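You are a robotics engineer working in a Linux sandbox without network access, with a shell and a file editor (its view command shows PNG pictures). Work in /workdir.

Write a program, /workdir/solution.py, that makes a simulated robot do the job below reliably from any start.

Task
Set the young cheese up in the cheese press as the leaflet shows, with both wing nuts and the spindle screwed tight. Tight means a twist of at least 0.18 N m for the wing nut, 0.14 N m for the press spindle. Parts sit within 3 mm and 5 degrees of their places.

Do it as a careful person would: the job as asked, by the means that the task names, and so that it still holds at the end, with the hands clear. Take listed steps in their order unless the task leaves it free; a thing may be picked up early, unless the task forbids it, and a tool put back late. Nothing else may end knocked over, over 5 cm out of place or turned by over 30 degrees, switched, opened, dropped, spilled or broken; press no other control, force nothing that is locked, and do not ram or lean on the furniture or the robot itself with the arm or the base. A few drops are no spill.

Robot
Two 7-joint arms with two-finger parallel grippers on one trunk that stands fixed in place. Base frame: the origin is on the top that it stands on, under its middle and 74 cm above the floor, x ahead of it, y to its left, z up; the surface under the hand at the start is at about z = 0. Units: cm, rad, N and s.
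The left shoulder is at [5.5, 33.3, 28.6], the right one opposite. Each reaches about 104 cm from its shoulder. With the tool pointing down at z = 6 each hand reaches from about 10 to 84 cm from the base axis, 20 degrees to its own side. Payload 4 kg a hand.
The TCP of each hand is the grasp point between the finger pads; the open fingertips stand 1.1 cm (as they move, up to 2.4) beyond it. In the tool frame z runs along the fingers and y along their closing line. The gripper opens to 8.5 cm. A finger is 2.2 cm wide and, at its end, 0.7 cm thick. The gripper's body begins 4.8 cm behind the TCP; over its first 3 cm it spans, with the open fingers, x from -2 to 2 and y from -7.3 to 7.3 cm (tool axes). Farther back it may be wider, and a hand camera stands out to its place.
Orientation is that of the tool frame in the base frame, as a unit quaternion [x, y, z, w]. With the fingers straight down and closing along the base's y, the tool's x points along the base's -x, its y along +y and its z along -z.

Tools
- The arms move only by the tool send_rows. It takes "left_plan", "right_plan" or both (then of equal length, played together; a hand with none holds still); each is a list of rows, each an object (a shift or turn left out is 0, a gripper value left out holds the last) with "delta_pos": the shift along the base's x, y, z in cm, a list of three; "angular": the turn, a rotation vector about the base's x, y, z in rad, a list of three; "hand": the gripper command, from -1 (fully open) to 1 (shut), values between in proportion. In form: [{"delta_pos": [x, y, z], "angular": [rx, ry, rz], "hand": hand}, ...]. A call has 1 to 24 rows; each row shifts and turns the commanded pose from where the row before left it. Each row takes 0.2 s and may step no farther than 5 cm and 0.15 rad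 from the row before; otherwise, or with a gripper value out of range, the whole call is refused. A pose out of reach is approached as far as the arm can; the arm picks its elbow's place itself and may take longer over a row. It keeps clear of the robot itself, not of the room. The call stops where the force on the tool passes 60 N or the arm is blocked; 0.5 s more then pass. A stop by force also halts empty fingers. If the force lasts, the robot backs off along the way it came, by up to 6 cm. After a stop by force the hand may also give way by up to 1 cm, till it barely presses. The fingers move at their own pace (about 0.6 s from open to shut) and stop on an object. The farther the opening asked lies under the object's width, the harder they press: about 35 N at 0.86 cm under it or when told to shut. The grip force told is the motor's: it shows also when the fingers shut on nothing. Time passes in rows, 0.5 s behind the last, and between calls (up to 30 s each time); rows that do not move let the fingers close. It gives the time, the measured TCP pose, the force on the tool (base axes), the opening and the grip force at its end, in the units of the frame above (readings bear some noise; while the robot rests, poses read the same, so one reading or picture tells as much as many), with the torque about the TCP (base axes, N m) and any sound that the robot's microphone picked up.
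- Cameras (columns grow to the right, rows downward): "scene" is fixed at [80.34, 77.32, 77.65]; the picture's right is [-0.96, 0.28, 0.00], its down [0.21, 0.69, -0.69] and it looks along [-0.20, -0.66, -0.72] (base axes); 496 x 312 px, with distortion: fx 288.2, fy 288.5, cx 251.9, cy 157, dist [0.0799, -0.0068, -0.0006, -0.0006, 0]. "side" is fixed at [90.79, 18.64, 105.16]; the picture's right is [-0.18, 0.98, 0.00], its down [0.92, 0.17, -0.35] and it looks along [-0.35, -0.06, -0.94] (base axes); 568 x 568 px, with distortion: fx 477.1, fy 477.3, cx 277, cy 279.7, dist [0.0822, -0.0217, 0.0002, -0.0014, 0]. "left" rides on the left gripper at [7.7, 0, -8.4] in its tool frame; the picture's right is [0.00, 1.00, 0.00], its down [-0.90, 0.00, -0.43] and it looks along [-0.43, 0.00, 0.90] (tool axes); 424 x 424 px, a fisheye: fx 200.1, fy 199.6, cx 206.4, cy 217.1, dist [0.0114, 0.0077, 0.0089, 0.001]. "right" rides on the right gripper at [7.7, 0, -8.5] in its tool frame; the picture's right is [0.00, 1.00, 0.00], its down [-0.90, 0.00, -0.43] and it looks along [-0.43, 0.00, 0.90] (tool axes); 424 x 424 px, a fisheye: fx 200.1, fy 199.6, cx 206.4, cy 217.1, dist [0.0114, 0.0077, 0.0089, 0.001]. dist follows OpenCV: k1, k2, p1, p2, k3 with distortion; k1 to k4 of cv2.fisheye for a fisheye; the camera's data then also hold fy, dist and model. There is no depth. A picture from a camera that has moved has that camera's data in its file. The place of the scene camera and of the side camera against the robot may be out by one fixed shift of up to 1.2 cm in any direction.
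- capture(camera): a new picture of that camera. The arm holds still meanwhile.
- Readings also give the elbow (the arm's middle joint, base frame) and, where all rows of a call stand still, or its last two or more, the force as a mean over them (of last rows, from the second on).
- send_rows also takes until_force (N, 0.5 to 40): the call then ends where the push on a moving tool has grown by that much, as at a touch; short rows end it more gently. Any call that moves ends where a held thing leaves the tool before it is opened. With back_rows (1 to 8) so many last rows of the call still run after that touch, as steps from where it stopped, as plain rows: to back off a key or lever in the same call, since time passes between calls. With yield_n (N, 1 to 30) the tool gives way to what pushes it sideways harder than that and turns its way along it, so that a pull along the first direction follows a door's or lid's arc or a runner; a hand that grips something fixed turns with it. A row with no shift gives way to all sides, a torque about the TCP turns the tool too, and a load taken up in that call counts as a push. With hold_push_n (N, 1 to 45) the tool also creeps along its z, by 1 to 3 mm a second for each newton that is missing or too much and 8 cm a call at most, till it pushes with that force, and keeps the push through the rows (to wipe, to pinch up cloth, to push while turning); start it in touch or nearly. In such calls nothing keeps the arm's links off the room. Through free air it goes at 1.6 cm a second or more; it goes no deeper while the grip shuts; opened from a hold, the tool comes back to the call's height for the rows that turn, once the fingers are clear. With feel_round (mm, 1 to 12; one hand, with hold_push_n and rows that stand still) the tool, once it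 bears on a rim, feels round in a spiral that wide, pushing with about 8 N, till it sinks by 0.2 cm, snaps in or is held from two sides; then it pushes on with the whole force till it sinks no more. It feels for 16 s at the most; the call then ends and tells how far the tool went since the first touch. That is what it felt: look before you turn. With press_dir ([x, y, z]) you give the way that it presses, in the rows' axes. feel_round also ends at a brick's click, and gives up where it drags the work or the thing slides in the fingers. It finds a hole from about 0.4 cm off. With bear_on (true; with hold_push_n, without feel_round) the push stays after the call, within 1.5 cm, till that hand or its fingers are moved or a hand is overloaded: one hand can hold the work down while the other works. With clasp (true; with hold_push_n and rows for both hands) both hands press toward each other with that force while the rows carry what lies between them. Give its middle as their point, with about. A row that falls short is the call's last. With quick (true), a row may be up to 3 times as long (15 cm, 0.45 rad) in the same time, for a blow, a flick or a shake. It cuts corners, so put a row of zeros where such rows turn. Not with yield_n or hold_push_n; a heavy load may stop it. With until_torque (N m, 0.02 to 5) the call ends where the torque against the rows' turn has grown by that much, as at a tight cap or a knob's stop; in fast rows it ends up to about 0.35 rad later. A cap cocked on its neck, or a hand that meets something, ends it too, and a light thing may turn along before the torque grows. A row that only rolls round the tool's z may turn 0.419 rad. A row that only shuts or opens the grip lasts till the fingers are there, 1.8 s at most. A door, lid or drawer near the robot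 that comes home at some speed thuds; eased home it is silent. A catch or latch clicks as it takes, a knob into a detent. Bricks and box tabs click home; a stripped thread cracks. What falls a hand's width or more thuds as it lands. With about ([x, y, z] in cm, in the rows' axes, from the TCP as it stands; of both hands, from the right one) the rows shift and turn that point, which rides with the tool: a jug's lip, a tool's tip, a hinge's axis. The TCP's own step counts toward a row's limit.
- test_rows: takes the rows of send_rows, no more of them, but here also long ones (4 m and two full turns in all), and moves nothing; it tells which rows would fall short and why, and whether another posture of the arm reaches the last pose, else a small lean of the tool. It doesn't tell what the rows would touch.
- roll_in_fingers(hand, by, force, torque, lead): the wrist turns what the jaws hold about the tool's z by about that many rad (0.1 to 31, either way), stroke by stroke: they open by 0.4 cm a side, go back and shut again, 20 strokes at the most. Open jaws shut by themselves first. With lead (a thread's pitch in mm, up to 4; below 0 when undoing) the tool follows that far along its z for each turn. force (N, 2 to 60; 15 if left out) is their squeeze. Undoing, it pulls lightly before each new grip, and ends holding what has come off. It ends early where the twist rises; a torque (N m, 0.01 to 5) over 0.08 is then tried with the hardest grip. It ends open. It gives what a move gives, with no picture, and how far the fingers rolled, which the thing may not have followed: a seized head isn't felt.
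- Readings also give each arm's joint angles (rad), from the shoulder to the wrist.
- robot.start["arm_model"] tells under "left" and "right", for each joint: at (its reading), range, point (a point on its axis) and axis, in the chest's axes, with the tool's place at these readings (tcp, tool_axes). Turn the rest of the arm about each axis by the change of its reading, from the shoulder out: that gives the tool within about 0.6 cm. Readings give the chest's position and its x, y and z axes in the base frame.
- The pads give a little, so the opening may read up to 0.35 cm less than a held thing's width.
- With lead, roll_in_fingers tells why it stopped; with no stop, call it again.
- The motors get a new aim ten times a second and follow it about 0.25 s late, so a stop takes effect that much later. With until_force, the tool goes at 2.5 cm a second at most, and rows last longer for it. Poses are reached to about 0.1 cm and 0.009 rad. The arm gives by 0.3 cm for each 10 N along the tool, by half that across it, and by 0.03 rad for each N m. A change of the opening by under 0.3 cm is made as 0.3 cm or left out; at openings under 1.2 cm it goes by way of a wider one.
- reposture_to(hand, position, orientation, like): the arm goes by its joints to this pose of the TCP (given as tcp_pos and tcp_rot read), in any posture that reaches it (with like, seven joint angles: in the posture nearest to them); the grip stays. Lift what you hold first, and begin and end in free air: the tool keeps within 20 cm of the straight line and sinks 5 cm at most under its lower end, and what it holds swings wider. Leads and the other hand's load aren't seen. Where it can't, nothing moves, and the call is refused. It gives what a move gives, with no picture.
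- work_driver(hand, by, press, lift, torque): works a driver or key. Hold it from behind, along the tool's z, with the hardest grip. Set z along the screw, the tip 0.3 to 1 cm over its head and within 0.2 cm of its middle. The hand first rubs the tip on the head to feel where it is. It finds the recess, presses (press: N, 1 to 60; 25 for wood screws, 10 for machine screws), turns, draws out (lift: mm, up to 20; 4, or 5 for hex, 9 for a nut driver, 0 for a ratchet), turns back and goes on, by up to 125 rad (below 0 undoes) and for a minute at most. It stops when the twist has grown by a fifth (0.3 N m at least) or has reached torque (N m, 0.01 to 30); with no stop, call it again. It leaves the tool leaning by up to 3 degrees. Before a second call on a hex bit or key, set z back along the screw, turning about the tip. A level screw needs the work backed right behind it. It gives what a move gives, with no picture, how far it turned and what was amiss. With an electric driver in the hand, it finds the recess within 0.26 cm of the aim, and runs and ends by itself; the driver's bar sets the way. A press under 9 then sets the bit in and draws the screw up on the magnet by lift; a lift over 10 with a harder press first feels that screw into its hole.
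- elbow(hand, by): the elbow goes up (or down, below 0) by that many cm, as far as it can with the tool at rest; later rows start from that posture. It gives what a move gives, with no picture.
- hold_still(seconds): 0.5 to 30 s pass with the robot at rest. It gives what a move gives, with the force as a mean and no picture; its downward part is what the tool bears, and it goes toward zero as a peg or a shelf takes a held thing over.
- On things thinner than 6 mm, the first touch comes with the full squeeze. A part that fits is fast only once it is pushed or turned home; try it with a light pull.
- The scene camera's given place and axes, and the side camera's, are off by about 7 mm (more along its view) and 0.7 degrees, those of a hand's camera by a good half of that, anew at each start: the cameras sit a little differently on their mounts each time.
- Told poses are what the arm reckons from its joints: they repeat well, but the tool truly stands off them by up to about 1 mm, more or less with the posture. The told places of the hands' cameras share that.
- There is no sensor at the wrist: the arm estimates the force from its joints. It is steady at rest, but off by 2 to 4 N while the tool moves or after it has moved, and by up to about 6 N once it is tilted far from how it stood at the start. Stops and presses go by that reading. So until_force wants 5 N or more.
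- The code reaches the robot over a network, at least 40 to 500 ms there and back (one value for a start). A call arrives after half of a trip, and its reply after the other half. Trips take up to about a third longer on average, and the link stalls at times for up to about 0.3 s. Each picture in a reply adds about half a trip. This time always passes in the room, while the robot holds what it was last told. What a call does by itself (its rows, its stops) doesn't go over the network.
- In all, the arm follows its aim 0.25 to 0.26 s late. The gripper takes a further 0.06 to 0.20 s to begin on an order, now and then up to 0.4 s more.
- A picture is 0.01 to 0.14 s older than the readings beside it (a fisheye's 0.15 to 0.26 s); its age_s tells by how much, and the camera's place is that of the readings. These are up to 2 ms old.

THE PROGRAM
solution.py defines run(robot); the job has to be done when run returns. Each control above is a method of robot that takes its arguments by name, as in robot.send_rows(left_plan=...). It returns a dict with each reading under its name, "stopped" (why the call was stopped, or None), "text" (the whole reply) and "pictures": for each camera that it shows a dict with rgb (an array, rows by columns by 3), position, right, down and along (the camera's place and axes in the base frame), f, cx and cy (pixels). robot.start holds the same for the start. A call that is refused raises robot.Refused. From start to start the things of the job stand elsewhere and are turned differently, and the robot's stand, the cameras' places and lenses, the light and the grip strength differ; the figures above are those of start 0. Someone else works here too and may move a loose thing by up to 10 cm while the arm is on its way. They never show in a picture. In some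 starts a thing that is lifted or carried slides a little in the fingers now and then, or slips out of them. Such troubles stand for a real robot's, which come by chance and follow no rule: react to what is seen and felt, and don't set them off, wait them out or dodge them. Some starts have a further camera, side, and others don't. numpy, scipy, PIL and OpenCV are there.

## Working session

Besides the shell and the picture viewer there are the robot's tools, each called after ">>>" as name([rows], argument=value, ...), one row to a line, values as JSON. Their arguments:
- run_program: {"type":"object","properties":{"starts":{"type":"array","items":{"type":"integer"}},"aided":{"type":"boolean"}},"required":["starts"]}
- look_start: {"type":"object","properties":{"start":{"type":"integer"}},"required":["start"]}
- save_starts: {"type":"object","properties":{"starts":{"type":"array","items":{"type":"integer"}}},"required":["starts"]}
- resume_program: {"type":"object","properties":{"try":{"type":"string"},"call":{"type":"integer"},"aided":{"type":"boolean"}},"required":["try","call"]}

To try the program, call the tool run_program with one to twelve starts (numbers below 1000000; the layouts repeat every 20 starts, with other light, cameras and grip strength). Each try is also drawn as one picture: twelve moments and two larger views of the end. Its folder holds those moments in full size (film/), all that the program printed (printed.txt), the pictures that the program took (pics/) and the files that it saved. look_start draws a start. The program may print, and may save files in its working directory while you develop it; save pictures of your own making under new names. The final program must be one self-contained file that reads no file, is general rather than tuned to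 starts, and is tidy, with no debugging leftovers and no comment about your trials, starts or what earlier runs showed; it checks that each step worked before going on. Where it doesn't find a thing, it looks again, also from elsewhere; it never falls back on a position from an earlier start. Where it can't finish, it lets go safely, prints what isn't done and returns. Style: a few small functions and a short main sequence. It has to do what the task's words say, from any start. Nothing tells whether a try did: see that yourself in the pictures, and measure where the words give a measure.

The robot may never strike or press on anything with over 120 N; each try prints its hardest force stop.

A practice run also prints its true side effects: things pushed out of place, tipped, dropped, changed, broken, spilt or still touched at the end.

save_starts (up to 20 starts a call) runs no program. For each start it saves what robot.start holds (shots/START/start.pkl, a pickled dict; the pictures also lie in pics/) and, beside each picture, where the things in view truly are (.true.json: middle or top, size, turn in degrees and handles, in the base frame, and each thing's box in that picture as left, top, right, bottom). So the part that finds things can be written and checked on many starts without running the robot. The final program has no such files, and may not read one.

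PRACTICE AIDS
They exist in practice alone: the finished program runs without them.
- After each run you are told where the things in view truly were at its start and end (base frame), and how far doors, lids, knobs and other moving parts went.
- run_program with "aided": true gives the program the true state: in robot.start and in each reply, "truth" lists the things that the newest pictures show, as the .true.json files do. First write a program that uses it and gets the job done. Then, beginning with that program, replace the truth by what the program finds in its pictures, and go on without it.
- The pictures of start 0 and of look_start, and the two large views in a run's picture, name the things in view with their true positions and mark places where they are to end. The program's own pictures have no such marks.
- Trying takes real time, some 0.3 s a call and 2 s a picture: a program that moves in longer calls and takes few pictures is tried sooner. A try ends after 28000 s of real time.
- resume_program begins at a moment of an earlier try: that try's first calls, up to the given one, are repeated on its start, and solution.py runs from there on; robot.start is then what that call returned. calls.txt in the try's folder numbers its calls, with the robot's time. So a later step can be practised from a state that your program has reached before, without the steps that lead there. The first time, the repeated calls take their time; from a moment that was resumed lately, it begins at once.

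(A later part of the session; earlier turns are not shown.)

```bash
cd /workdir && wc -l src/*.py && ls runs | tail -20
```

```text
  158 src/1_geometry.py
  104 src/2_things.py
  215 src/3_vision.py
  156 src/4_hand.py
  186 src/5_finding.py
  242 src/6_handling.py
   58 src/7_job.py
 1119 total
016_start0
017_start0
018_start0
019_start0
020_start0
021_start0
021_start1
021_start3
021_start4
022_start0
023_start10
023_start11
023_start15
023_start16
023_start17
023_start19
023_start2
023_start5
023_start7
023_start8
```

```bash
cd /workdir && cat src/1_geometry.py src/2_things.py
```

```text
"""Sets the young cheese up in the cheese press, as the leaflet shows.

Things are found by laying the outlines of their shapes on the edges in the hand cameras' pictures.
Lengths are in cm and a pose is a 4 x 4 matrix. A thing's own frame has its origin in the middle of
its underside, and its z along the axis that ends up vertical.
"""
from contextlib import suppress
from copy import copy
from dataclasses import dataclass
from itertools import product

import cv2
import numpy as np
from numpy.lib.stride_tricks import sliding_window_view
from numpy.linalg import inv, norm
from scipy.ndimage import gaussian_filter, maximum_filter, minimum_filter
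from scipy.spatial import ConvexHull
from scipy.spatial.transform import Rotation

X, Y, Z = np.eye(3)


class Failure(Exception):
    """The job cannot be finished."""


class Setback(Failure):
    """A step did not work out, and may be tried again."""


# ---------------------------------------------------------------- geometry

def pose(place=(0, 0, 0), spin=(0, 0, 0)):
    """The pose of a place and a rotation vector."""
    at = np.eye(4)
    at[:3, :3], at[:3, 3] = cv2.Rodrigues(np.asarray(spin, float))[0], place
    return at


def spin_of(at):
    return Rotation.from_matrix(at[:3, :3]).as_rotvec()


def apply(at, points):
    return points @ at[:3, :3].T + at[:3, 3]


def unit(v):
    return v / (norm(v, axis=-1, keepdims=True) + 1e-12)


def wrap(angle, period=2 * np.pi):
    return (angle + period / 2) % period - period / 2


def heading(v):
    return np.arctan2(v[1], v[0])


def swing(a, b):
    """The shortest rotation vector that turns direction a into direction b."""
    return unit(np.cross(a, b)) * np.arctan2(norm(np.cross(a, b)), a @ b)


def tilt(at):
    return np.degrees(np.arccos(np.clip(at[2, 2], -1, 1)))


def turned(at, pivot, spin):
    return pose(pivot, spin) @ pose(-pivot) @ at


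def aimed(place, z, x):
    """The pose at place whose z lies along z, and whose x lies as near to x as it can."""
    at, y = pose(place), unit(np.cross(z, x))
    at[:3, :3] = np.column_stack([np.cross(y, unit(z)), y, unit(z)])
    return at


def downward(place, yaw):
    """A tool pose with the fingers straight down and the camera toward yaw."""
    return pose(place, yaw * Z) @ pose(spin=np.pi * X)


def box(xs, ys, zs):
    return np.array(list(product(xs, ys, zs)), float)


def lathe(*profile, x=0, sides=32):
    """The corners of a turned piece, from the (radius, height) pairs of its profile."""
    a = (np.arange(sides) + 0.5) * 2 * np.pi / sides
    return np.vstack([np.c_[x + r * np.cos(a), r * np.sin(a), np.full(sides, z)] for r, z in profile])


def around(piece, count, first=0):
    return [apply(pose(spin=(first + 2 * np.pi * k / count) * Z), piece) for k in range(count)]


def hull_edges(piece, step):
    """Rows of point, tangent, the normals of the two faces, length and sharpness, along all edges."""
    hull = ConvexHull(piece)
    normals = hull.equations[:, :3]
    for i, k in np.ndindex(hull.neighbors.shape):
        j = hull.neighbors[i, k]
        bend = normals[i] @ normals[j]
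        if j > i and bend < 0.9999:
            a, b = piece[np.delete(hull.simplices[i], k)]
            n = max(1, round(norm(b - a) / step))
            for t in (np.arange(n) + 0.5) / n:
                yield [*(a + t * (b - a)), *unit(b - a), *normals[i], *normals[j], norm(b - a) / n, bend < 0.9]


def rim_edges(x, radius, z, up, step):
    """The same rows for the rim of a hole in a face that looks up (1) or down (-1)."""
    n = round(2 * np.pi * radius / step)
    for a in np.arange(n) * 2 * np.pi / n:
        c, s = np.cos(a), np.sin(a)
        yield [x + radius * c, radius * s, z, -s, c, 0, 0, 0, up, 0, 0, up, 2 * np.pi * radius / n, True]


class Solid:
    """Convex pieces that block the view."""

    def __init__(self, pieces):
        faces = [np.unique(ConvexHull(piece).equations.round(5), axis=0) for piece in pieces]
        self.planes, self.firsts = np.vstack(faces).astype(np.float32), np.cumsum([0] + [len(f) for f in faces[:-1]])

    def hides(self, points, eye):
        """For each point, whether the line from it to eye passes through a piece."""
        heights = self.planes[:, :3] @ np.vstack([points, eye]).T.astype(np.float32) + self.planes[:, 3:] + 0.02
        falls = heights[:, :-1] - heights[:, -1:] + 1e-7
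        cuts = heights[:, :-1] / falls
        enter = np.maximum.reduceat(np.where(falls > 0, cuts, 0), self.firsts)
        leave = np.minimum.reduceat(np.where(falls < 0, cuts, 1), self.firsts)
        return (enter < leave).any(0)


class Shape(Solid):
    """Convex pieces and the rims of holes, with points along their edges and over their faces."""

    def __init__(self, pieces, rims=(), step=0.2, walls=None):
        super().__init__(walls or pieces)
        rows = [row for piece in pieces for row in hull_edges(piece, step)]
        rows += [row for rim in rims for row in rim_edges(*rim, step)]
        self.points, self.tangents, *self.faces, rest = np.hsplit(np.array(rows, float), [3, 6, 9, 12])
        self.lengths, self.sharp = rest[:, 0], rest[:, 1] > 0
        self.corners = np.vstack(pieces)
        mix = np.random.default_rng(0).dirichlet
        inside = [mix(np.full(len(p), 2 / len(p)), int(ConvexHull(p).area)) @ p for p in pieces]
        self.cloud = np.vstack([self.corners, self.points[::5], *inside])
        self.middle = np.vstack(inside)[:, 2].mean() * Z
        self.radius = norm(self.corners - self.middle, axis=1).max()

    def outline(self, eye):
        """The indices of the edge points that show from eye."""
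        front, back = [((eye - self.points) * normals).sum(1) > 0 for normals in self.faces]
        shown = np.flatnonzero((front != back) | (front & self.sharp))
        return shown[~self.hides(self.points[shown], eye)]


# ---------------------------------------------------------------- the things

@dataclass(eq=False)
class Thing:
    name: str
    shape: Shape
    colour: tuple  # logs of red over green, green over blue and brightness, against the table's
    spread: tuple  # how far each of those may be off
    patch: float  # about half the radius of the patch that has this colour
    sure: float  # the agreement with a picture's edges from which on it counts as seen
    period: float = 0  # the turn about its axis after which it looks the same; 0 if it is round
    rests: tuple = ((0, 0),)  # the ways it may lie: degrees by which it is tipped, and rolled about its axis
    at: np.ndarray = None

    @property
    def middle(self):
        return apply(self.at, self.shape.middle)

    @property
    def underside(self):
        return apply(self.at, self.shape.corners)[:, 2].min()


@dataclass(eq=False)
class Part(Thing):
    grip: tuple = None  # held along its axis: the fingertips' height on it, and its width there
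    pinch: tuple = None  # held from the side: the height of the fingers' middle, and its width there
    squeeze: float = 9  # how far under its width the fingers are told to go
    guide: Thing = None  # what it goes into or onto
    seat: tuple = None  # its place in the press: along the line of the posts, and up
    entry: float = 0  # the height of its underside where it starts to go in
    tips_above: float = 0  # how low the fingertips may go with it
    lead: float = 0  # the pitch of its thread, which takes TURNS turns
    stroke: tuple = None  # to screw it down: the turn of one stroke, and the fingers' opening in it
    tight: bool = False
    fitted: bool = False


def wing_nut(side):
    wing = np.array([(x, y, z) for x, z in ((.8, .28), (2, 1.17), (2, 2.1), (1.2, 2.1), (.8, 1.3)) for y in (-.18, .18)])
    shape = Shape([lathe((.9, 0), (.9, 1.2), sides=24), *around(wing, 2)], [(0, .4, 1.2, 1), (0, .4, 0, -1)], 0.12)
    rests = (0, 0), (20, 0), (20, 90), (48, 90), (90, 0), (128, 0), (180, 0)
    return Part('wing nut', shape, BRASS, (.25, .5, .7), .8, .45, np.pi, rests,
                grip=(.35, 1.8), pinch=(1.6, 4), guide=PRESS, seat=(7 * side, 13.8), entry=15,
                lead=.125, stroke=(np.pi, 2.1))


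TURNS = 6
BRASS = .3, 1.05, -.35
ANY_WAY = (0, 0), (15, 0), (90, 0)
POSTS = [lathe(*profile, x=x, sides=20) for x in (-7, 7)
         for profile in (((.71, 1.8), (.71, 12.2)), ((.39, 12.2), (.39, 14.93), (.33, 15)))]
PEGS = around(box((3.03, 3.76), (-.46, .46), (1.8, 3.4)), 4, np.pi / 4)
STAVES = around(np.array([(r, r * y, z) for r in (2.5, 2.8) for y in (-.2, .2) for z in (0, 5.58)]), 16)
SHEET = np.array([(x, y, z) for x, z in ((9.6, 0), (9.4, 0), (-9.4, 26.5), (-9.6, 26.5)) for y in (-21, 21)])
BAR = [box((-7, 7), (-1.1, 1.1), (0, 1.6)), lathe((1.6, 0), (1.6, 1.6)), *around(lathe((1.4, 0), (1.4, 1.6), x=7), 2)]
KNOB = lathe((1.2, 5.86), (2.5, 6.22), (2.5, 7.42), (2, 7.78), sides=8)

PRESS = Thing('press', Shape([box((-9.2, 9.2), (-6, 6), (.2, 1.5)), *POSTS, *PEGS], [(0, 5.21, 2.24, 1)], 0.3),
              (-.35, -.37, -.5), (.2, .2, .6), 4, .45, np.pi)
LEAFLET = Thing('leaflet', Shape([SHEET], step=1), (.08, -.08, .05), (.05, .06, .3), 8, .65, 2 * np.pi)
DISC = Part('draining disc', Shape([lathe((2.9, 0), (2.9, .8))]),
            (.16, .27, -.05), (.08, .15, .3), 1.5, .82, rests=ANY_WAY[:2],
            grip=(.05, 5.8), pinch=(.4, 5.8), squeeze=.35, guide=PRESS, seat=(0, 1.8), entry=3.4, tips_above=3.45)
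MOULD = Part('mould', Shape([lathe((2.9, 0), (2.9, 5.6))], [(0, 2.52, 5.6, 1), (0, 2.52, 0, -1)], walls=STAVES),
             (.08, -.06, -.15), (.05, .06, .4), 1.5, .72, rests=ANY_WAY,
             grip=(3.2, 5.8), pinch=(2.2, 5.8), squeeze=.35, guide=PRESS, seat=(0, 2.6), entry=3.4)
CHEESE = Part('cheese', Shape([lathe((2.15, 0), (2.4, .25), (2.4, 4.15), (2.15, 4.4))]),
              (.09, .4, 0), (.06, .25, .3), 1.4, .78, rests=ANY_WAY,
              grip=(3, 4.8), pinch=(1.8, 4.8), squeeze=.25, guide=MOULD, seat=(0, 2.6), entry=8.2, tips_above=8.5)
FOLLOWER = Part('follower', Shape([lathe((2.45, 0), (2.45, 1.2)), lathe((1.17, 1.2), (1.17, 3.9))], [(0, .8, 3.9, 1)]),
                (.25, .65, -.2), (.12, .3, .4), 1.3, .7, rests=(*ANY_WAY[:2], (115, 0), (180, 0)),
                grip=(1.8, 2.35), pinch=(.6, 4.9), guide=MOULD, seat=(0, 7), entry=8.2)
CROSSBAR = Part('crossbar', Shape(BAR, [(-7, .45, 1.6, 1), (0, .55, 1.6, 1), (7, .45, 1.6, 1)]),
                BRASS, (.25, .5, .7), 1, .52, np.pi,
                grip=(.3, 3.2), guide=PRESS, seat=(0, 12.2), entry=15)
NUTS = wing_nut(-1), wing_nut(1)
SPINDLE = Part('spindle', Shape([KNOB, lathe((.39, 0), (.39, 5.86), sides=20)], step=0.15),
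               (1.1, .1, -1.1), (.35, .3, .7), 1.4, .56, np.pi / 4, ((0, 0), (73, 0), (90, 0), (90, 22.5), (180, 0)),
               grip=(5.9, 4.62), pinch=(3.8, .85), guide=CROSSBAR, seat=(0, 10.45), entry=13.8,
               lead=.15, stroke=(.75 * np.pi, 4.45))
PARTS = DISC, MOULD, CHEESE, FOLLOWER, CROSSBAR, *NUTS, SPINDLE
THINGS = PRESS, LEAFLET, CROSSBAR, DISC, CHEESE, FOLLOWER, SPINDLE, MOULD, *NUTS  # the easiest to tell first


def reach_of_tips(width):
    """How far the fingertips stand beyond the TCP at this opening."""
    return np.sqrt(5.715 ** 2 - (width / 2 - 0.5) ** 2) - 3.2


def gripper_boxes(width):
    """The gripper as boxes in the tool frame: lowest and highest corners; the camera comes last."""
    tip, half, span = reach_of_tips(width), width / 2, 6.6 + 0.11 * width
    return np.array([[[-1.1, half, -1], [1.1, half + 0.75, tip]], [[-1.1, -half - 0.75, -1], [1.1, -half, tip]],
                     [[-1.1, half, -3], [1.1, half + 1.4, tip - 0.6]], [[-1.1, -half - 1.4, -3], [1.1, -half, tip - 0.6]],
                     [[-2, half, -5], [2, half + 3.2, tip - 3.7]], [[-2, -half - 3.2, -5], [2, -half, tip - 3.7]],
                     [[-2, -span, -10], [2, span, -4.5]], [[-5.6, -3.8, -16], [3.8, 3.8, -8.3]],
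                     [[-4.6, -4.6, -35], [8.3, 4.6, -15]], [[3.8, -1.7, -12], [10, 1.7, -8.2]]])


PAD_SIDE = [(1.11, -2.68)] + [(.55 + .56 * np.cos(a), .52 + .56 * np.sin(a)) for a in np.linspace(0, np.pi / 2, 5)]
OPEN_PADS = Shape(around(np.array([(s * x, y, z) for x, z in PAD_SIDE for s in (-1, 1) for y in (4.31, 4.95)]), 2), step=0.12)
```

```bash
cd /workdir && cat src/3_vision.py
```

```text
# ---------------------------------------------------------------- vision

class View:
    """A picture from a hand camera, with the (solid, pose) pairs that block parts of it."""

    def __init__(self, hand, picture, blockers=()):
        self.hand, self.blockers, self.rgb = hand, list(blockers), picture['rgb']
        self.told = aimed(picture['position'], np.array(picture['along']), np.array(picture['right']))
        self.focal, self.centre = np.array([picture['f'], picture['fy']]), np.array([picture['cx'], picture['cy']])
        self.lens = [*picture['dist'][::-1], 1]
        self.image = cv2.GaussianBlur(np.log(self.rgb.astype(np.float32) + 60), (0, 0), 0.6)
        gx, gy = (cv2.Scharr(self.image, -1, *order, scale=1 / 32) for order in ((1, 0), (0, 1)))
        squares = ((gx + 1j * gy) ** 2).sum(2)
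        self.edges = (squares / (abs(squares) + 0.02 ** 2)).astype(np.complex64)

    @property
    def camera(self):
        return self.told @ self.hand.mount

    def project(self, points):
        p = apply(inv(self.camera), points)
        angle = np.arctan2(norm(p[..., :2], axis=-1), p[..., 2])
        return unit(p[..., :2]) * (angle * np.polyval(self.lens, angle ** 2))[..., None] * self.focal + self.centre

    def shows(self, points, blockers=()):
        shown = norm((self.project(points) - self.centre) / self.focal, axis=1) < 0.98
        for solid, at in [*self.blockers, *blockers]:
            local = apply(inv(at), np.vstack([points[shown], self.camera[:3, 3]]))
            shown[shown] = ~solid.hides(local[:-1], local[-1])
        return shown

    def outline(self, shape, at, blockers=()):
        """For the visible edge points of a shape: their places, their pixels, the normals of the
        outline in the picture, the pixels gained per cm along each base axis, and their lengths."""
        eye = self.camera[:3, 3]
        i = shape.outline(apply(inv(at), eye))
        i = i[self.shows(apply(at, shape.points[i]), blockers)]
        points = apply(at, shape.points[i])
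        across = np.cross(unit(points - eye), shape.tangents[i] @ at[:3, :3].T)
        pixels = self.project(points)
        rate = (self.project(points + 0.01 * unit(across)) - pixels) / 0.01
        gains = unit(across) * norm(rate, axis=1, keepdims=True)
        return points, pixels, unit(rate), gains, shape.lengths[i] * norm(across, axis=1)

    def seek(self, pixels, normals, reach):
        """How far along each normal the likeliest edge lies, and how clear it is (0 to 1)."""
        steps = np.arange(-2 * reach - 1, 2 * reach + 1.1, 0.5)
        profiles = sample(self.image, pixels[:, None] + steps[:, None] * normals[:, None], cv2.INTER_CUBIC)
        slope = norm(profiles[:, 2:] - profiles[:, :-2], axis=2)
        before, here, after, steps = slope[:, :-2], slope[:, 1:-1], slope[:, 2:], steps[2:-2]
        merit = ((here > before) & (here >= after)) * np.minimum(here, 0.3) * np.exp(-0.5 * (steps / reach) ** 2)
        best = np.arange(len(pixels)), merit.argmax(1)
        a, b, c = before[best], here[best], after[best]
        offsets = steps[best[1]] + np.clip(0.25 * (a - c) / (a - 2 * b + c - 1e-9), -0.5, 0.5)
        return offsets, np.minimum(b / 0.12, 1) * (merit[best] > 0)


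def sample(image, pixels, mode=cv2.INTER_LINEAR):
    return cv2.remap(image, pixels.astype(np.float32), None, mode)


def doubled(normals):
    """Directions as complex numbers that agree with View.edges where an edge lies across them."""
    return (normals[:, 0] - 1j * normals[:, 1]) ** 2


def misfits(view, shape, at, reach, axes=np.eye(3), blockers=()):
    """A row for each visible edge point: the pixels it moves as the shape shifts along and turns about
    the axes, the same as the camera does, how far off the edge in the picture lies, and how clear it is."""
    points, pixels, normals, gains, _ = view.outline(shape, at, blockers)
    if not len(points):
        return np.zeros((1, 14))
    eye, camera = view.camera[:3, 3], view.camera[:3, :3]
    return np.column_stack([gains @ axes, np.cross(points - apply(at, shape.middle), gains) @ axes,
                            -gains @ camera, np.cross(gains, points - eye) @ camera,
                            *view.seek(pixels, normals, reach)])


def best_step(rows, slack, moved, reach):
    """The step that removes the misfits, heedless of outliers, and held back by what slack is left."""
    n, slack = len(slack), np.array(slack) + 1e-6
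    rates, offsets, clear, step = rows[:, :n], rows[:, 12], rows[:, 13], np.zeros(n)
    for _ in range(5):
        weighted = rates.T * clear / (1 + (2 * (offsets - rates @ step) / reach) ** 2)
        step = np.linalg.solve(weighted @ rates + np.diag(slack ** -2), weighted @ offsets - moved / slack ** 2)
    return step


def nudged(shape, at, step, axes=np.eye(3)):
    return pose(axes @ step[:3]) @ turned(at, apply(at, shape.middle), axes @ step[3:6])


def refine(shape, at, views, slack, axes=np.eye(3), blockers=(), reaches=(4, 3, 2, 1.5, 1, 1)):
    """The pose near at that lays the outline on the views' edges; slack tells how far it may
    shift along the axes and turn about them."""
    moved = np.zeros(6)
    for reach in reaches:
        step = best_step(np.vstack([misfits(v, shape, at, reach, axes, blockers) for v in views]), slack, moved, reach)
        at, moved = nudged(shape, at, step, axes), moved + step
    return at


def agreement(shape, at, views, blockers=(), least=0.25):
    """How well the outline agrees with the views' edges (1 at best), and the weight of that evidence.
    It counts against a pose if less than the least share of the outline shows."""
    total, length = 0, 1e-6
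    for view in views:
        _, pixels, normals, _, lengths = view.outline(shape, at, blockers)
        columns, rows = pixels.round().astype(int).clip(0, len(view.edges) - 1).T
        total += lengths @ (view.edges[rows, columns] * doubled(normals)).real
        length += max(lengths.sum(), least * shape.lengths[shape.outline(apply(inv(at), view.camera[:3, 3]))].sum())
    return total / length, total - 0.35 * length


def shift_scorer(view, spot, shifts, cell):
    """A function that scores a shape's outline in the view for each of the shifts from a pose near spot."""
    zoom = min(1, norm(spot - view.camera[:3, 3]) / view.focal[0] / cell)
    jumps = ((view.project(spot + shifts) - view.project(spot)) * zoom).round().astype(int).clip(-40, 40)
    margin = abs(jumps).max()
    small = cv2.resize(view.edges.view(np.float32).reshape(*view.edges.shape, 2), None, None, zoom, zoom, cv2.INTER_AREA)
    small = cv2.GaussianBlur(small, (0, 0), 0.7)
    windows = sliding_window_view(np.pad(small.view(np.complex64)[..., 0], margin), (2 * margin + 1,) * 2)

    def scores(shape, at, blockers):
        _, pixels, normals, _, lengths = view.outline(shape, at, blockers)
        columns, rows = ((pixels + 0.5) * zoom).astype(int).clip(0, len(small) - 1).T
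        sums = np.tensordot((lengths * doubled(normals)).astype(np.complex64), windows[rows, columns], 1).real
        return sums[jumps[:, 1] + margin, jumps[:, 0] + margin], lengths.sum()
    return scores


def search(shape, families, views, shifts, cell, slack, axes=np.eye(3), blockers=(), least=0.25):
    """Tries each pose of each family at all shifts, refines the family's best ones, and
    returns the pose with most evidence and its agreement."""
    spot = apply(families[0][0], shape.middle)
    scorers, found = [shift_scorer(view, spot, shifts, cell) for view in views], []
    for family in families:
        tries = []
        for at in family:
            sums, length = map(sum, zip(*(scores(shape, at, blockers) for scores in scorers)))
            tries.append((sums.max() / np.sqrt(length + 1), pose(shifts[sums.argmax()]) @ at))
        for _, at in sorted(tries, key=lambda t: -t[0])[:2]:
            at = refine(shape, at, views, slack, axes, blockers, (3, 2, 1.5, 1))
            found.append((*agreement(shape, at, views, blockers, least), at))
    fit, _, at = max(found, key=lambda f: f[1])
    return at, fit


def lying_poses(thing, rest, spot, cell):
    """The poses in which a thing may lie on spot in one of its ways, at all headings."""
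    lying = pose(spin=np.radians(rest[0]) * X) @ pose(spin=np.radians(rest[1]) * Z)
    period = 2 * np.pi if any(rest) else thing.period
    count = max(1, round(period * thing.shape.radius / cell / 3))
    for yaw in np.arange(count) * period / count:
        at = pose(spin=yaw * Z) @ lying
        lowest = apply(at, thing.shape.corners)[:, 2].min() * any(rest)
        yield pose(spot - [*apply(at, thing.shape.middle)[:2], lowest]) @ at


def locate(thing, spot, views, blockers=()):
    """The pose of a thing that rests near spot, or up to 2 cm above it, and its agreement."""
    loose, cell = isinstance(thing, Part), max(0.2, thing.shape.radius / 35)
    steps = np.arange(-16, 17) * cell
    shifts = box(steps, steps, np.arange(0, 2.1, 0.4) if loose else [0])
    families = [list(lying_poses(thing, rest, spot, cell)) for rest in thing.rests]
    slack = (1, 1, .5, .2, .2, .2) if loose else (2, 2, 0, 0, 0, .2)
    return search(thing.shape, families, views, shifts, cell, slack, blockers=blockers, least=0.5)


def table_map(view, height, blockers=()):
    """The view's colours (as in Thing.colour) and edge strength on the grid; NaN where it doesn't show."""
    points = GRID + height * Z
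    pixels = view.project(points)
    red, green, blue = np.log(sample(view.rgb, pixels) + 10.0).transpose(2, 0, 1)
    values = np.dstack([red - green, green - blue, green, sample(abs(view.edges), pixels)])
    values[~view.shows(points.reshape(-1, 3), blockers).reshape(red.shape)] = np.nan
    return values - [*view.hand.tint, 0]


def table_tint(views):
    """The table's colour in these views: it is the greenest of the large surfaces."""
    middle = (abs(GRID[..., :2] - [50, 0]) < [18, 55]).all(2)
    colours = np.vstack([table_map(view, 0)[middle, :3] for view in views])
    low, high = np.nanpercentile(colours[:, 0], (15, 35))
    return np.median(colours[(low <= colours[:, 0]) & (colours[:, 0] <= high)], axis=0)


def likeness(maps, colour, spread):
    return mean_seen(np.exp(-0.5 * (((maps[..., :3] - colour) / spread) ** 2).sum(-1)))


def mean_seen(maps):
    return np.nansum(maps, 0) / (np.isfinite(maps).sum(0) + 0.3)


def table_top(maps):
    """The mask of the grid's cells that lie on the table."""
    bare = (gaussian_filter(likeness(maps, 0, (.04, .05, .4)), 4) > 0.35).astype(np.uint8)
    return cv2.fillConvexPoly(bare, cv2.convexHull(cv2.findNonZero(bare)), 1) > 0


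def spots(thing, maps, allowed):
    """The places where a patch of the thing's colour stands out, the likeliest first."""
    size = thing.patch / GRID_STEP
    alike, busy = likeness(maps, thing.colour, thing.spread) * allowed, mean_seen(maps[..., 3])
    patches = (gaussian_filter(alike, size) - gaussian_filter(alike, 2.5 * size)) * gaussian_filter(busy, size)
    peaks = (patches == maximum_filter(patches, round(4 * size))) & allowed
    return GRID[peaks][np.argsort(-patches[peaks])]


GRID_STEP = 0.35
GRID = np.stack(np.meshgrid(np.arange(5, 85, GRID_STEP), np.arange(-70, 70, GRID_STEP), [0]), -1)[:, :, 0]
TABLE = np.zeros(GRID.shape[:2], bool)  # the cells that have been seen to lie on the table
```

```bash
cd /workdir && cat src/4_hand.py src/5_finding.py
```

```text
# ---------------------------------------------------------------- the hands

def obstacles(but):
    return np.vstack([GRID[0, 0]] + [apply(thing.at, thing.shape.cloud) for thing in others(but)])


def headroom(start, end, but):
    """The height above which the way from start to end is clear."""
    points, way = obstacles(but), (end - start)[:2]
    offsets = points[:, :2] - start[:2]
    along = np.clip(offsets @ way / (way @ way + 1e-6), 0, 1)
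    return points[norm(offsets - along[:, None] * way, axis=1) < 11, 2].max(initial=8.5) + 1.5


def clearance(tool, opening, points):
    """The least gap between the gripper and the points, or the boards, as it comes in to a pose."""
    boxes = gripper_boxes(opening)
    near = apply(inv(tool), points[norm(points - tool[:3, 3], axis=1) < 35])
    local = np.vstack([near + back * Z for back in (0, 4, 8)] + [99 * Z])[:, None]
    gaps = np.maximum(boxes[:, 0] - local, local - boxes[:, 1]).clip(0)
    return min(norm(gaps, axis=2).min(), min(apply(tool, box(*b.T))[:, 2].min() for b in boxes[4:]) - 1)


class Hand:
    """An arm with its gripper and camera, and the part that it holds."""

    def __init__(self, robot, side):
        self.robot, self.side, self.outward = robot, side, 1 if side == 'left' else -1
        self.mount, self.tint = np.eye(4), np.zeros(3)  # the camera's error of place, and its colour cast
        self.part, self.hold = None, None  # hold is the part's pose in the tool frame
        self.shoulder, self.berth = np.array([6, 33.3 * self.outward, 28.6]), downward([46, 40 * self.outward, 30], 0)
        self.note(robot.start)

    def note(self, reply):
        place, turn, self.width, torque = (reply[f'{self.side}_{key}'] for key in
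                                           ('tcp_pos', 'tcp_rot', 'grip_width', 'wrist_torque'))
        self.tool, self.twist = pose(place, Rotation.from_quat(turn).as_rotvec()), torque[2]
        if self.part:
            self.part.at = self.tool @ self.hold

    def send(self, rows, **options):
        """Plays the rows, and tells whether what the options ask for ended them."""
        for first in range(0, len(rows), 24):
            reply = self.robot.send_rows(**{self.side + '_plan': rows[first:first + 24]}, **options)
            self.note(reply)
            stopped = reply['stopped']
            if stopped and self.part and 'left the tool' in stopped:
                lost, self.part = self.part, None
                raise Setback(f'the {lost.name} slipped out of the fingers')
            if stopped and not options:
                raise Setback(stopped)
            if stopped:
                return True
        return False

    def ahead(self, place):
        """The yaw at which the wrist is in the middle of its range."""
        return heading(place - self.shoulder)

    def split(self, tool):
        """A tool pose as seven numbers: its place, its lean, and its yaw counted from ahead."""
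        lean = swing(-Z, tool[:3, 2])
        return np.r_[tool[:3, 3], lean, wrap(heading((pose(spin=-lean) @ tool)[:, 0]) - self.ahead(tool[:3, 3]))]

    def move(self, target, step=4.5, **options):
        """Goes straight to a pose, easing in and out, with rows no longer than step."""
        start = self.split(self.tool)
        way = self.split(target) - start
        count = int(1.5 * max(norm(way[:3]) / step, (norm(way[3:6]) + abs(way[6]) + norm(way[:2]) / 30) / 0.145)) + 1
        s = np.linspace(0, 1, count + 1)
        poses = [pose(q[:3], q[3:6]) @ downward(0 * Z, q[6] + self.ahead(q[:3]))
                 for q in start + np.outer(s * s * (3 - 2 * s), way)]
        touched = self.send([row(b[:3, 3] - a[:3, 3], spin_of(b @ inv(a))) for a, b in zip(poses, poses[1:])] + [{}], **options)
        if not touched and norm((self.tool - target)[:3, 3]) > 1:
            raise Setback(f'the {self.side} arm fell short of {target[:3, 3].round()}')
        return touched

    def settle(self, target):
        """Comes down to a pose, anew if need be, till it is as true above it as the arm can make it."""
        self.move(target, 1)
        for _ in range(3):
            if norm((self.tool - target)[:2, 3]) > 0.035:
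                self.move(pose(0.6 * Z) @ target, 1)
                self.move(target, 1)
        dev('settle', self.tool[:3, 3] - target[:3, 3], spin_of(self.tool @ inv(target)) * 57)  #dev

    def hang(self, tool):
        """How far the gripper or its load reaches below the TCP at this pose."""
        corners = [box(*b.T) for b in gripper_boxes(self.width)]
        load = [apply(self.hold, self.part.shape.corners)] if self.part else []
        return -(np.vstack(corners + load) @ tool[2, :3]).min()

    def reaches(self, tool):
        return norm(apply(tool, -31 * Z) - self.shoulder) < 71

    def above(self, tool, other=None):
        """The pose, lifted clear of all that stands near it or on the way to the other, and leaned into reach."""
        other = tool if other is None else other
        level = headroom(other[:3, 3], tool[:3, 3], self.part) + max(self.hang(other), self.hang(tool))
        tool = pose(max(level - tool[2, 3], 0) * Z) @ tool
        lean = swing(tool[:3, 2], tool[:3, 3] - self.shoulder)
        leaned = [turned(tool, tool[:3, 3], share * lean) for share in np.arange(0, 0.6, 0.02)]
        return next(filter(self.reaches, leaned), tool)

    def travel(self, target):
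        """Goes up, across and down to a pose."""
        for waypoint in self.above(self.tool, target), self.above(target, self.tool), target:
            if not np.allclose(waypoint, self.tool, atol=0.15):
                self.move(waypoint)

    def untwist(self):
        """Goes to its berth with the elbow up and the wrist in the middle of its range."""
        self.send([row((30 - self.tool[2, 3]) / 12 * Z)] * 12)
        for ahead in 0, 6, -4:
            with suppress(self.robot.Refused):
                return self.note(self.robot.reposture_to(
                    hand=self.side, position=list(self.berth[:3, 3] + ahead * X), orientation=[1, 0, 0, 0],
                    like=[0, .25, 0, 1.6, 0, 1.29, 0]))
        raise Failure(f'the {self.side} arm cannot take its working posture')

    def fingers(self, opening):
        self.send(finger_rows(opening))

    def close_on(self, part, width, doubt=0.55):
        asked = max(width - part.squeeze, 0)
        self.fingers(asked)
        dev('closed', part.name, self.width)  #dev
        if self.width < asked + 0.08 or abs(self.width - width) > doubt:
            raise Setback(f'the fingers read {self.width} cm on the {part.name}')
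        self.part, self.hold = part, inv(self.tool) @ part.at

    def let_go(self):
        """Opens the fingers a little and draws them back."""
        self.part = None
        self.fingers(self.width + 1)
        self.move(self.tool @ pose(-6 * Z), 1.5)

    def look(self):
        self.note(self.robot.hold_still(seconds=0.5))
        picture = self.robot.capture(camera=self.side)['pictures'][self.side]
        return View(self, picture, [(Solid([box(*b.T) for b in gripper_boxes(self.width)[:-1]]), self.tool)])

    def look_down(self, place, turn, back=0):
        """A view from above a place, with the camera turned from ahead and the hand drawn back from it."""
        self.travel(self.above(downward(place, self.ahead(place) + turn) @ pose(-back * X)))
        return self.look()


def row(shift=(0, 0, 0), spin=(0, 0, 0)):
    return {'delta_pos': [float(v) for v in shift], 'angular': [float(v) for v in spin]}


def finger_rows(opening):
    return [{'hand': float(np.clip(1 - opening / 4.25, -1, 1))}, {}]


# ---------------------------------------------------------------- finding things

def others(but):
    return [thing for thing in THINGS if thing.at is not None and thing is not but]


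def blockers(but, place):
    """The things that may hide one that is at this place."""
    return [(t.shape, t.at) for t in others(but) if norm((t.middle - place)[:2]) < t.shape.radius + but.shape.radius + 3]


def table_maps(views, height):
    return np.array([table_map(view, height, [(LEAFLET.shape, LEAFLET.at)] * (LEAFLET.at is not None)) for view in views])


def free_cells(but):
    """The grid's cells on the table where no other thing is known to be."""
    taken = np.zeros(GRID.shape[:2], np.uint8)
    for thing in others(but):
        if thing is not PRESS:
            cells = (apply(thing.at, thing.shape.corners) - GRID[0, 0])[:, :2] / GRID_STEP
            cv2.fillConvexPoly(taken, cv2.convexHull(cells.astype(np.int32)), 1)
    return TABLE & (maximum_filter(taken, 7) == 0)


def guesses(thing, views, maps):
    """Poses that a thing may have, with their agreement: first near its last place, then where its colour shows."""
    places = list(spots(thing, maps, free_cells(thing))[:7])
    if thing.at is not None:
        places.insert(0, np.r_[thing.middle[:2], max(thing.underside - 0.8, 0)])
    for spot in places:
        showing = [view for view in views if view.shows(spot[None] + 2 * Z)[0]]
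        if showing:
            nearest = sorted(showing, key=lambda view: norm(view.camera[:3, 3] - spot))[:4]
            yield locate(thing, spot, nearest, blockers(thing, spot))


def sight(thing, views, maps, ruled_out=()):
    """The first sure guess at a thing's pose, else the best fair one that isn't ruled out, else None."""
    best = None, 0.7 * thing.sure
    for at, fit in guesses(thing, views, maps):
        dev('  guess', thing.name, at[:3, 3], round(tilt(at)), round(fit, 2))  #dev
        if fit >= thing.sure:
            return at, fit
        if fit > best[1] and all(norm(apply(at, thing.shape.middle) - place) > 3 for place in ruled_out):
            best = at, fit
    return best


def recheck(thing, views, slack):
    """A thing's pose and agreement, supposing that it has hardly moved."""
    hiding = blockers(thing, thing.middle)
    at = refine(thing.shape, thing.at, views, slack, blockers=hiding)
    fit = agreement(thing.shape, at, views, hiding)[0]
    dev('  recheck', thing.name, at[:3, 3] - thing.at[:3, 3], round(tilt(at), 1), round(fit, 2))  #dev
    return at, fit


def follow_press(views, height=8):
    """Brings the pose of the press, and of all that is fitted in it, up to date; it is truest at the given height."""
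    at, fit = recheck(PRESS, views, (.5, .5, 0, .01, .01, .05))
    at = turned(at, apply(at, height * Z), swing(at[:3, 2], Z))
    if fit < PRESS.sure:
        at, fit = sight(PRESS, views, table_maps(views, 2))
    if fit < PRESS.sure:
        raise Setback('the press is not where it was')
    if at[:3, 0] @ PRESS.at[:3, 0] < 0:
        at = at @ pose(spin=np.pi * Z)
    for part in PARTS:
        if part.fitted:
            part.at = at @ inv(PRESS.at) @ part.at
    PRESS.at = at


def survey(hands, attempt):
    """Views of the whole table, from other places at each attempt."""
    views = []
    for hand, other in hands, hands[::-1]:
        other.travel(other.berth)
        hand.fingers(8.5)
        x, wide = ((50, 0), (60, 6), (43, -6))[attempt % 3]
        own = [hand.look_down(np.array([x, (y + wide) * hand.outward, 26]), turn)
               for y, turn in ((42, -1), (42, 1), (18, 1), (18, -1))]
        hand.tint = hand.tint + table_tint(own)
        hand.travel(hand.berth)
        views += own
    TABLE[table_top(table_maps(views, 2)) & (GRID[..., 0] > 20)] = True
    return views


def calibrate(hand):
    """Finds how the camera sits on the hand, from views of the press and of the hand's own pads."""
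    shots = []
    for turn, height, back in (1.4, 26, 0), (0, 28, 5), (-1.4, 26, 0), (-.7, 19, 2), (.7, 19, 2):
        view = hand.look_down(PRESS.at[:3, 3] + height * Z, turn, back)
        shots.append((view, copy(view), hand.tool))
        shots[-1][1].blockers = []
    hand.travel(hand.berth)
    at, moved, hand.mount = PRESS.at, np.zeros(12), np.eye(4)
    for stage, reach in enumerate((5, 4, 3, 2, 3, 2, 1.5, 1, 1)):
        rows = [misfits(view, PRESS.shape, at, reach) for view, _, _ in shots]
        if stage > 3:
            rows += [misfits(bare, OPEN_PADS, tool, reach) * np.repeat([0, 1], [6, 8]) for _, bare, tool in shots]
        step = best_step(np.vstack(rows), [1, 1, 0, 0, 0, .1] + [.5] * 3 + [.01] * 3, moved, reach)
        at, moved, hand.mount = nudged(PRESS.shape, at, step), moved + step, hand.mount @ pose(step[6:9], step[9:])
    views = [view for view, _, _ in shots]
    dev('mount', hand.side, hand.mount[:3, 3], spin_of(hand.mount) * 57, at[:3, 3], round(agreement(PRESS.shape, at, views)[0], 2))  #dev
    if agreement(PRESS.shape, at, views)[0] < 0.6:
        raise Setback(f'the views of the {hand.side} camera do not agree on the press')
    PRESS.at = at
    return views[:3]


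def find_leaflet(views):
    spot = spots(LEAFLET, table_maps(views, 13), GRID[..., 0] < PRESS.at[0, 3])[0]
    at = locate(LEAFLET, spot, views)[0]
    at = max((at @ pose(y * Y) for y in np.arange(-18, 18, 0.3)), key=lambda at: agreement(LEAFLET.shape, at, views)[1])
    LEAFLET.at = refine(LEAFLET.shape, at, views, (1, 1, 0, 0, 0, .1))
    dev('leaflet', LEAFLET.at[:3, 3], heading(at[:, 0]) * 57, *agreement(LEAFLET.shape, LEAFLET.at, views))  #dev


def take_stock(views, ruled_out=()):
    """Finds the rough poses of all parts that are still loose."""
    loose = [thing for thing in THINGS if isinstance(thing, Part) and not thing.fitted]
    for part in loose:
        part.at = None
    maps = table_maps(views, 2)
    for part in loose:
        part.at = sight(part, views, maps, ruled_out)[0]


def get_bearings(hands):
    """Finds the press, the cameras' true places, the leaflet and the parts."""
    for attempt in range(4):
        try:
            views = survey(hands, attempt)
            PRESS.at = sight(PRESS, views, table_maps(views, 2))[0]
            if PRESS.at is None:
                raise Setback('the press is not to be seen')
            views += calibrate(hands[0]) + calibrate(hands[1])
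        except Setback as setback:
            print('Looking again:', setback)
            continue
        find_leaflet(views)
        return take_stock(views)
    raise Failure('the press was not found')


def hand_for(hands, place):
    """The hand that is to work at a place; the other one makes room."""
    side = place[1] - PRESS.at[1, 3]
    hand, other = sorted(hands, key=lambda h: -h.outward * side if abs(side) > 9 else norm(h.tool[:3, 3] - place))
    other.travel(other.berth)
    return hand


def find(hands, part):
    """Looks at a part from close by till its pose is sure; returns the hand and its views."""
    ruled_out, surveys = [], 0
    for _ in range(8):
        if part.at is None and surveys == 3:
            break
        if part.at is None:
            surveys += 1
            views = survey(hands, surveys)
            follow_press(views)
            take_stock(views, ruled_out)
            continue
        place = part.middle
        hand = hand_for(hands, place)
        hand.fingers(8.5)
        turns = (-2, 0, 2) if hand.split(hand.tool)[6] < 0 else (2, 0, -2)
        views = [hand.look_down(place + 7 * Z, turn) for turn in turns]
        if norm((place - PRESS.at[:3, 3])[:2]) < 9:
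            follow_press(views)
            at, fit = recheck(part, views, (.3, .3, .3, .1, .1, .3))
            if fit > 0.7 * part.sure:
                part.at = at
                return hand, views
        ruled_out.append(place)
        part.at, fit = sight(part, views, table_maps(views, 2), ruled_out)
        if fit >= part.sure and norm((part.middle - place)[:2]) < 3:
            return hand, views
    raise Failure(f'the {part.name} was not found')
```

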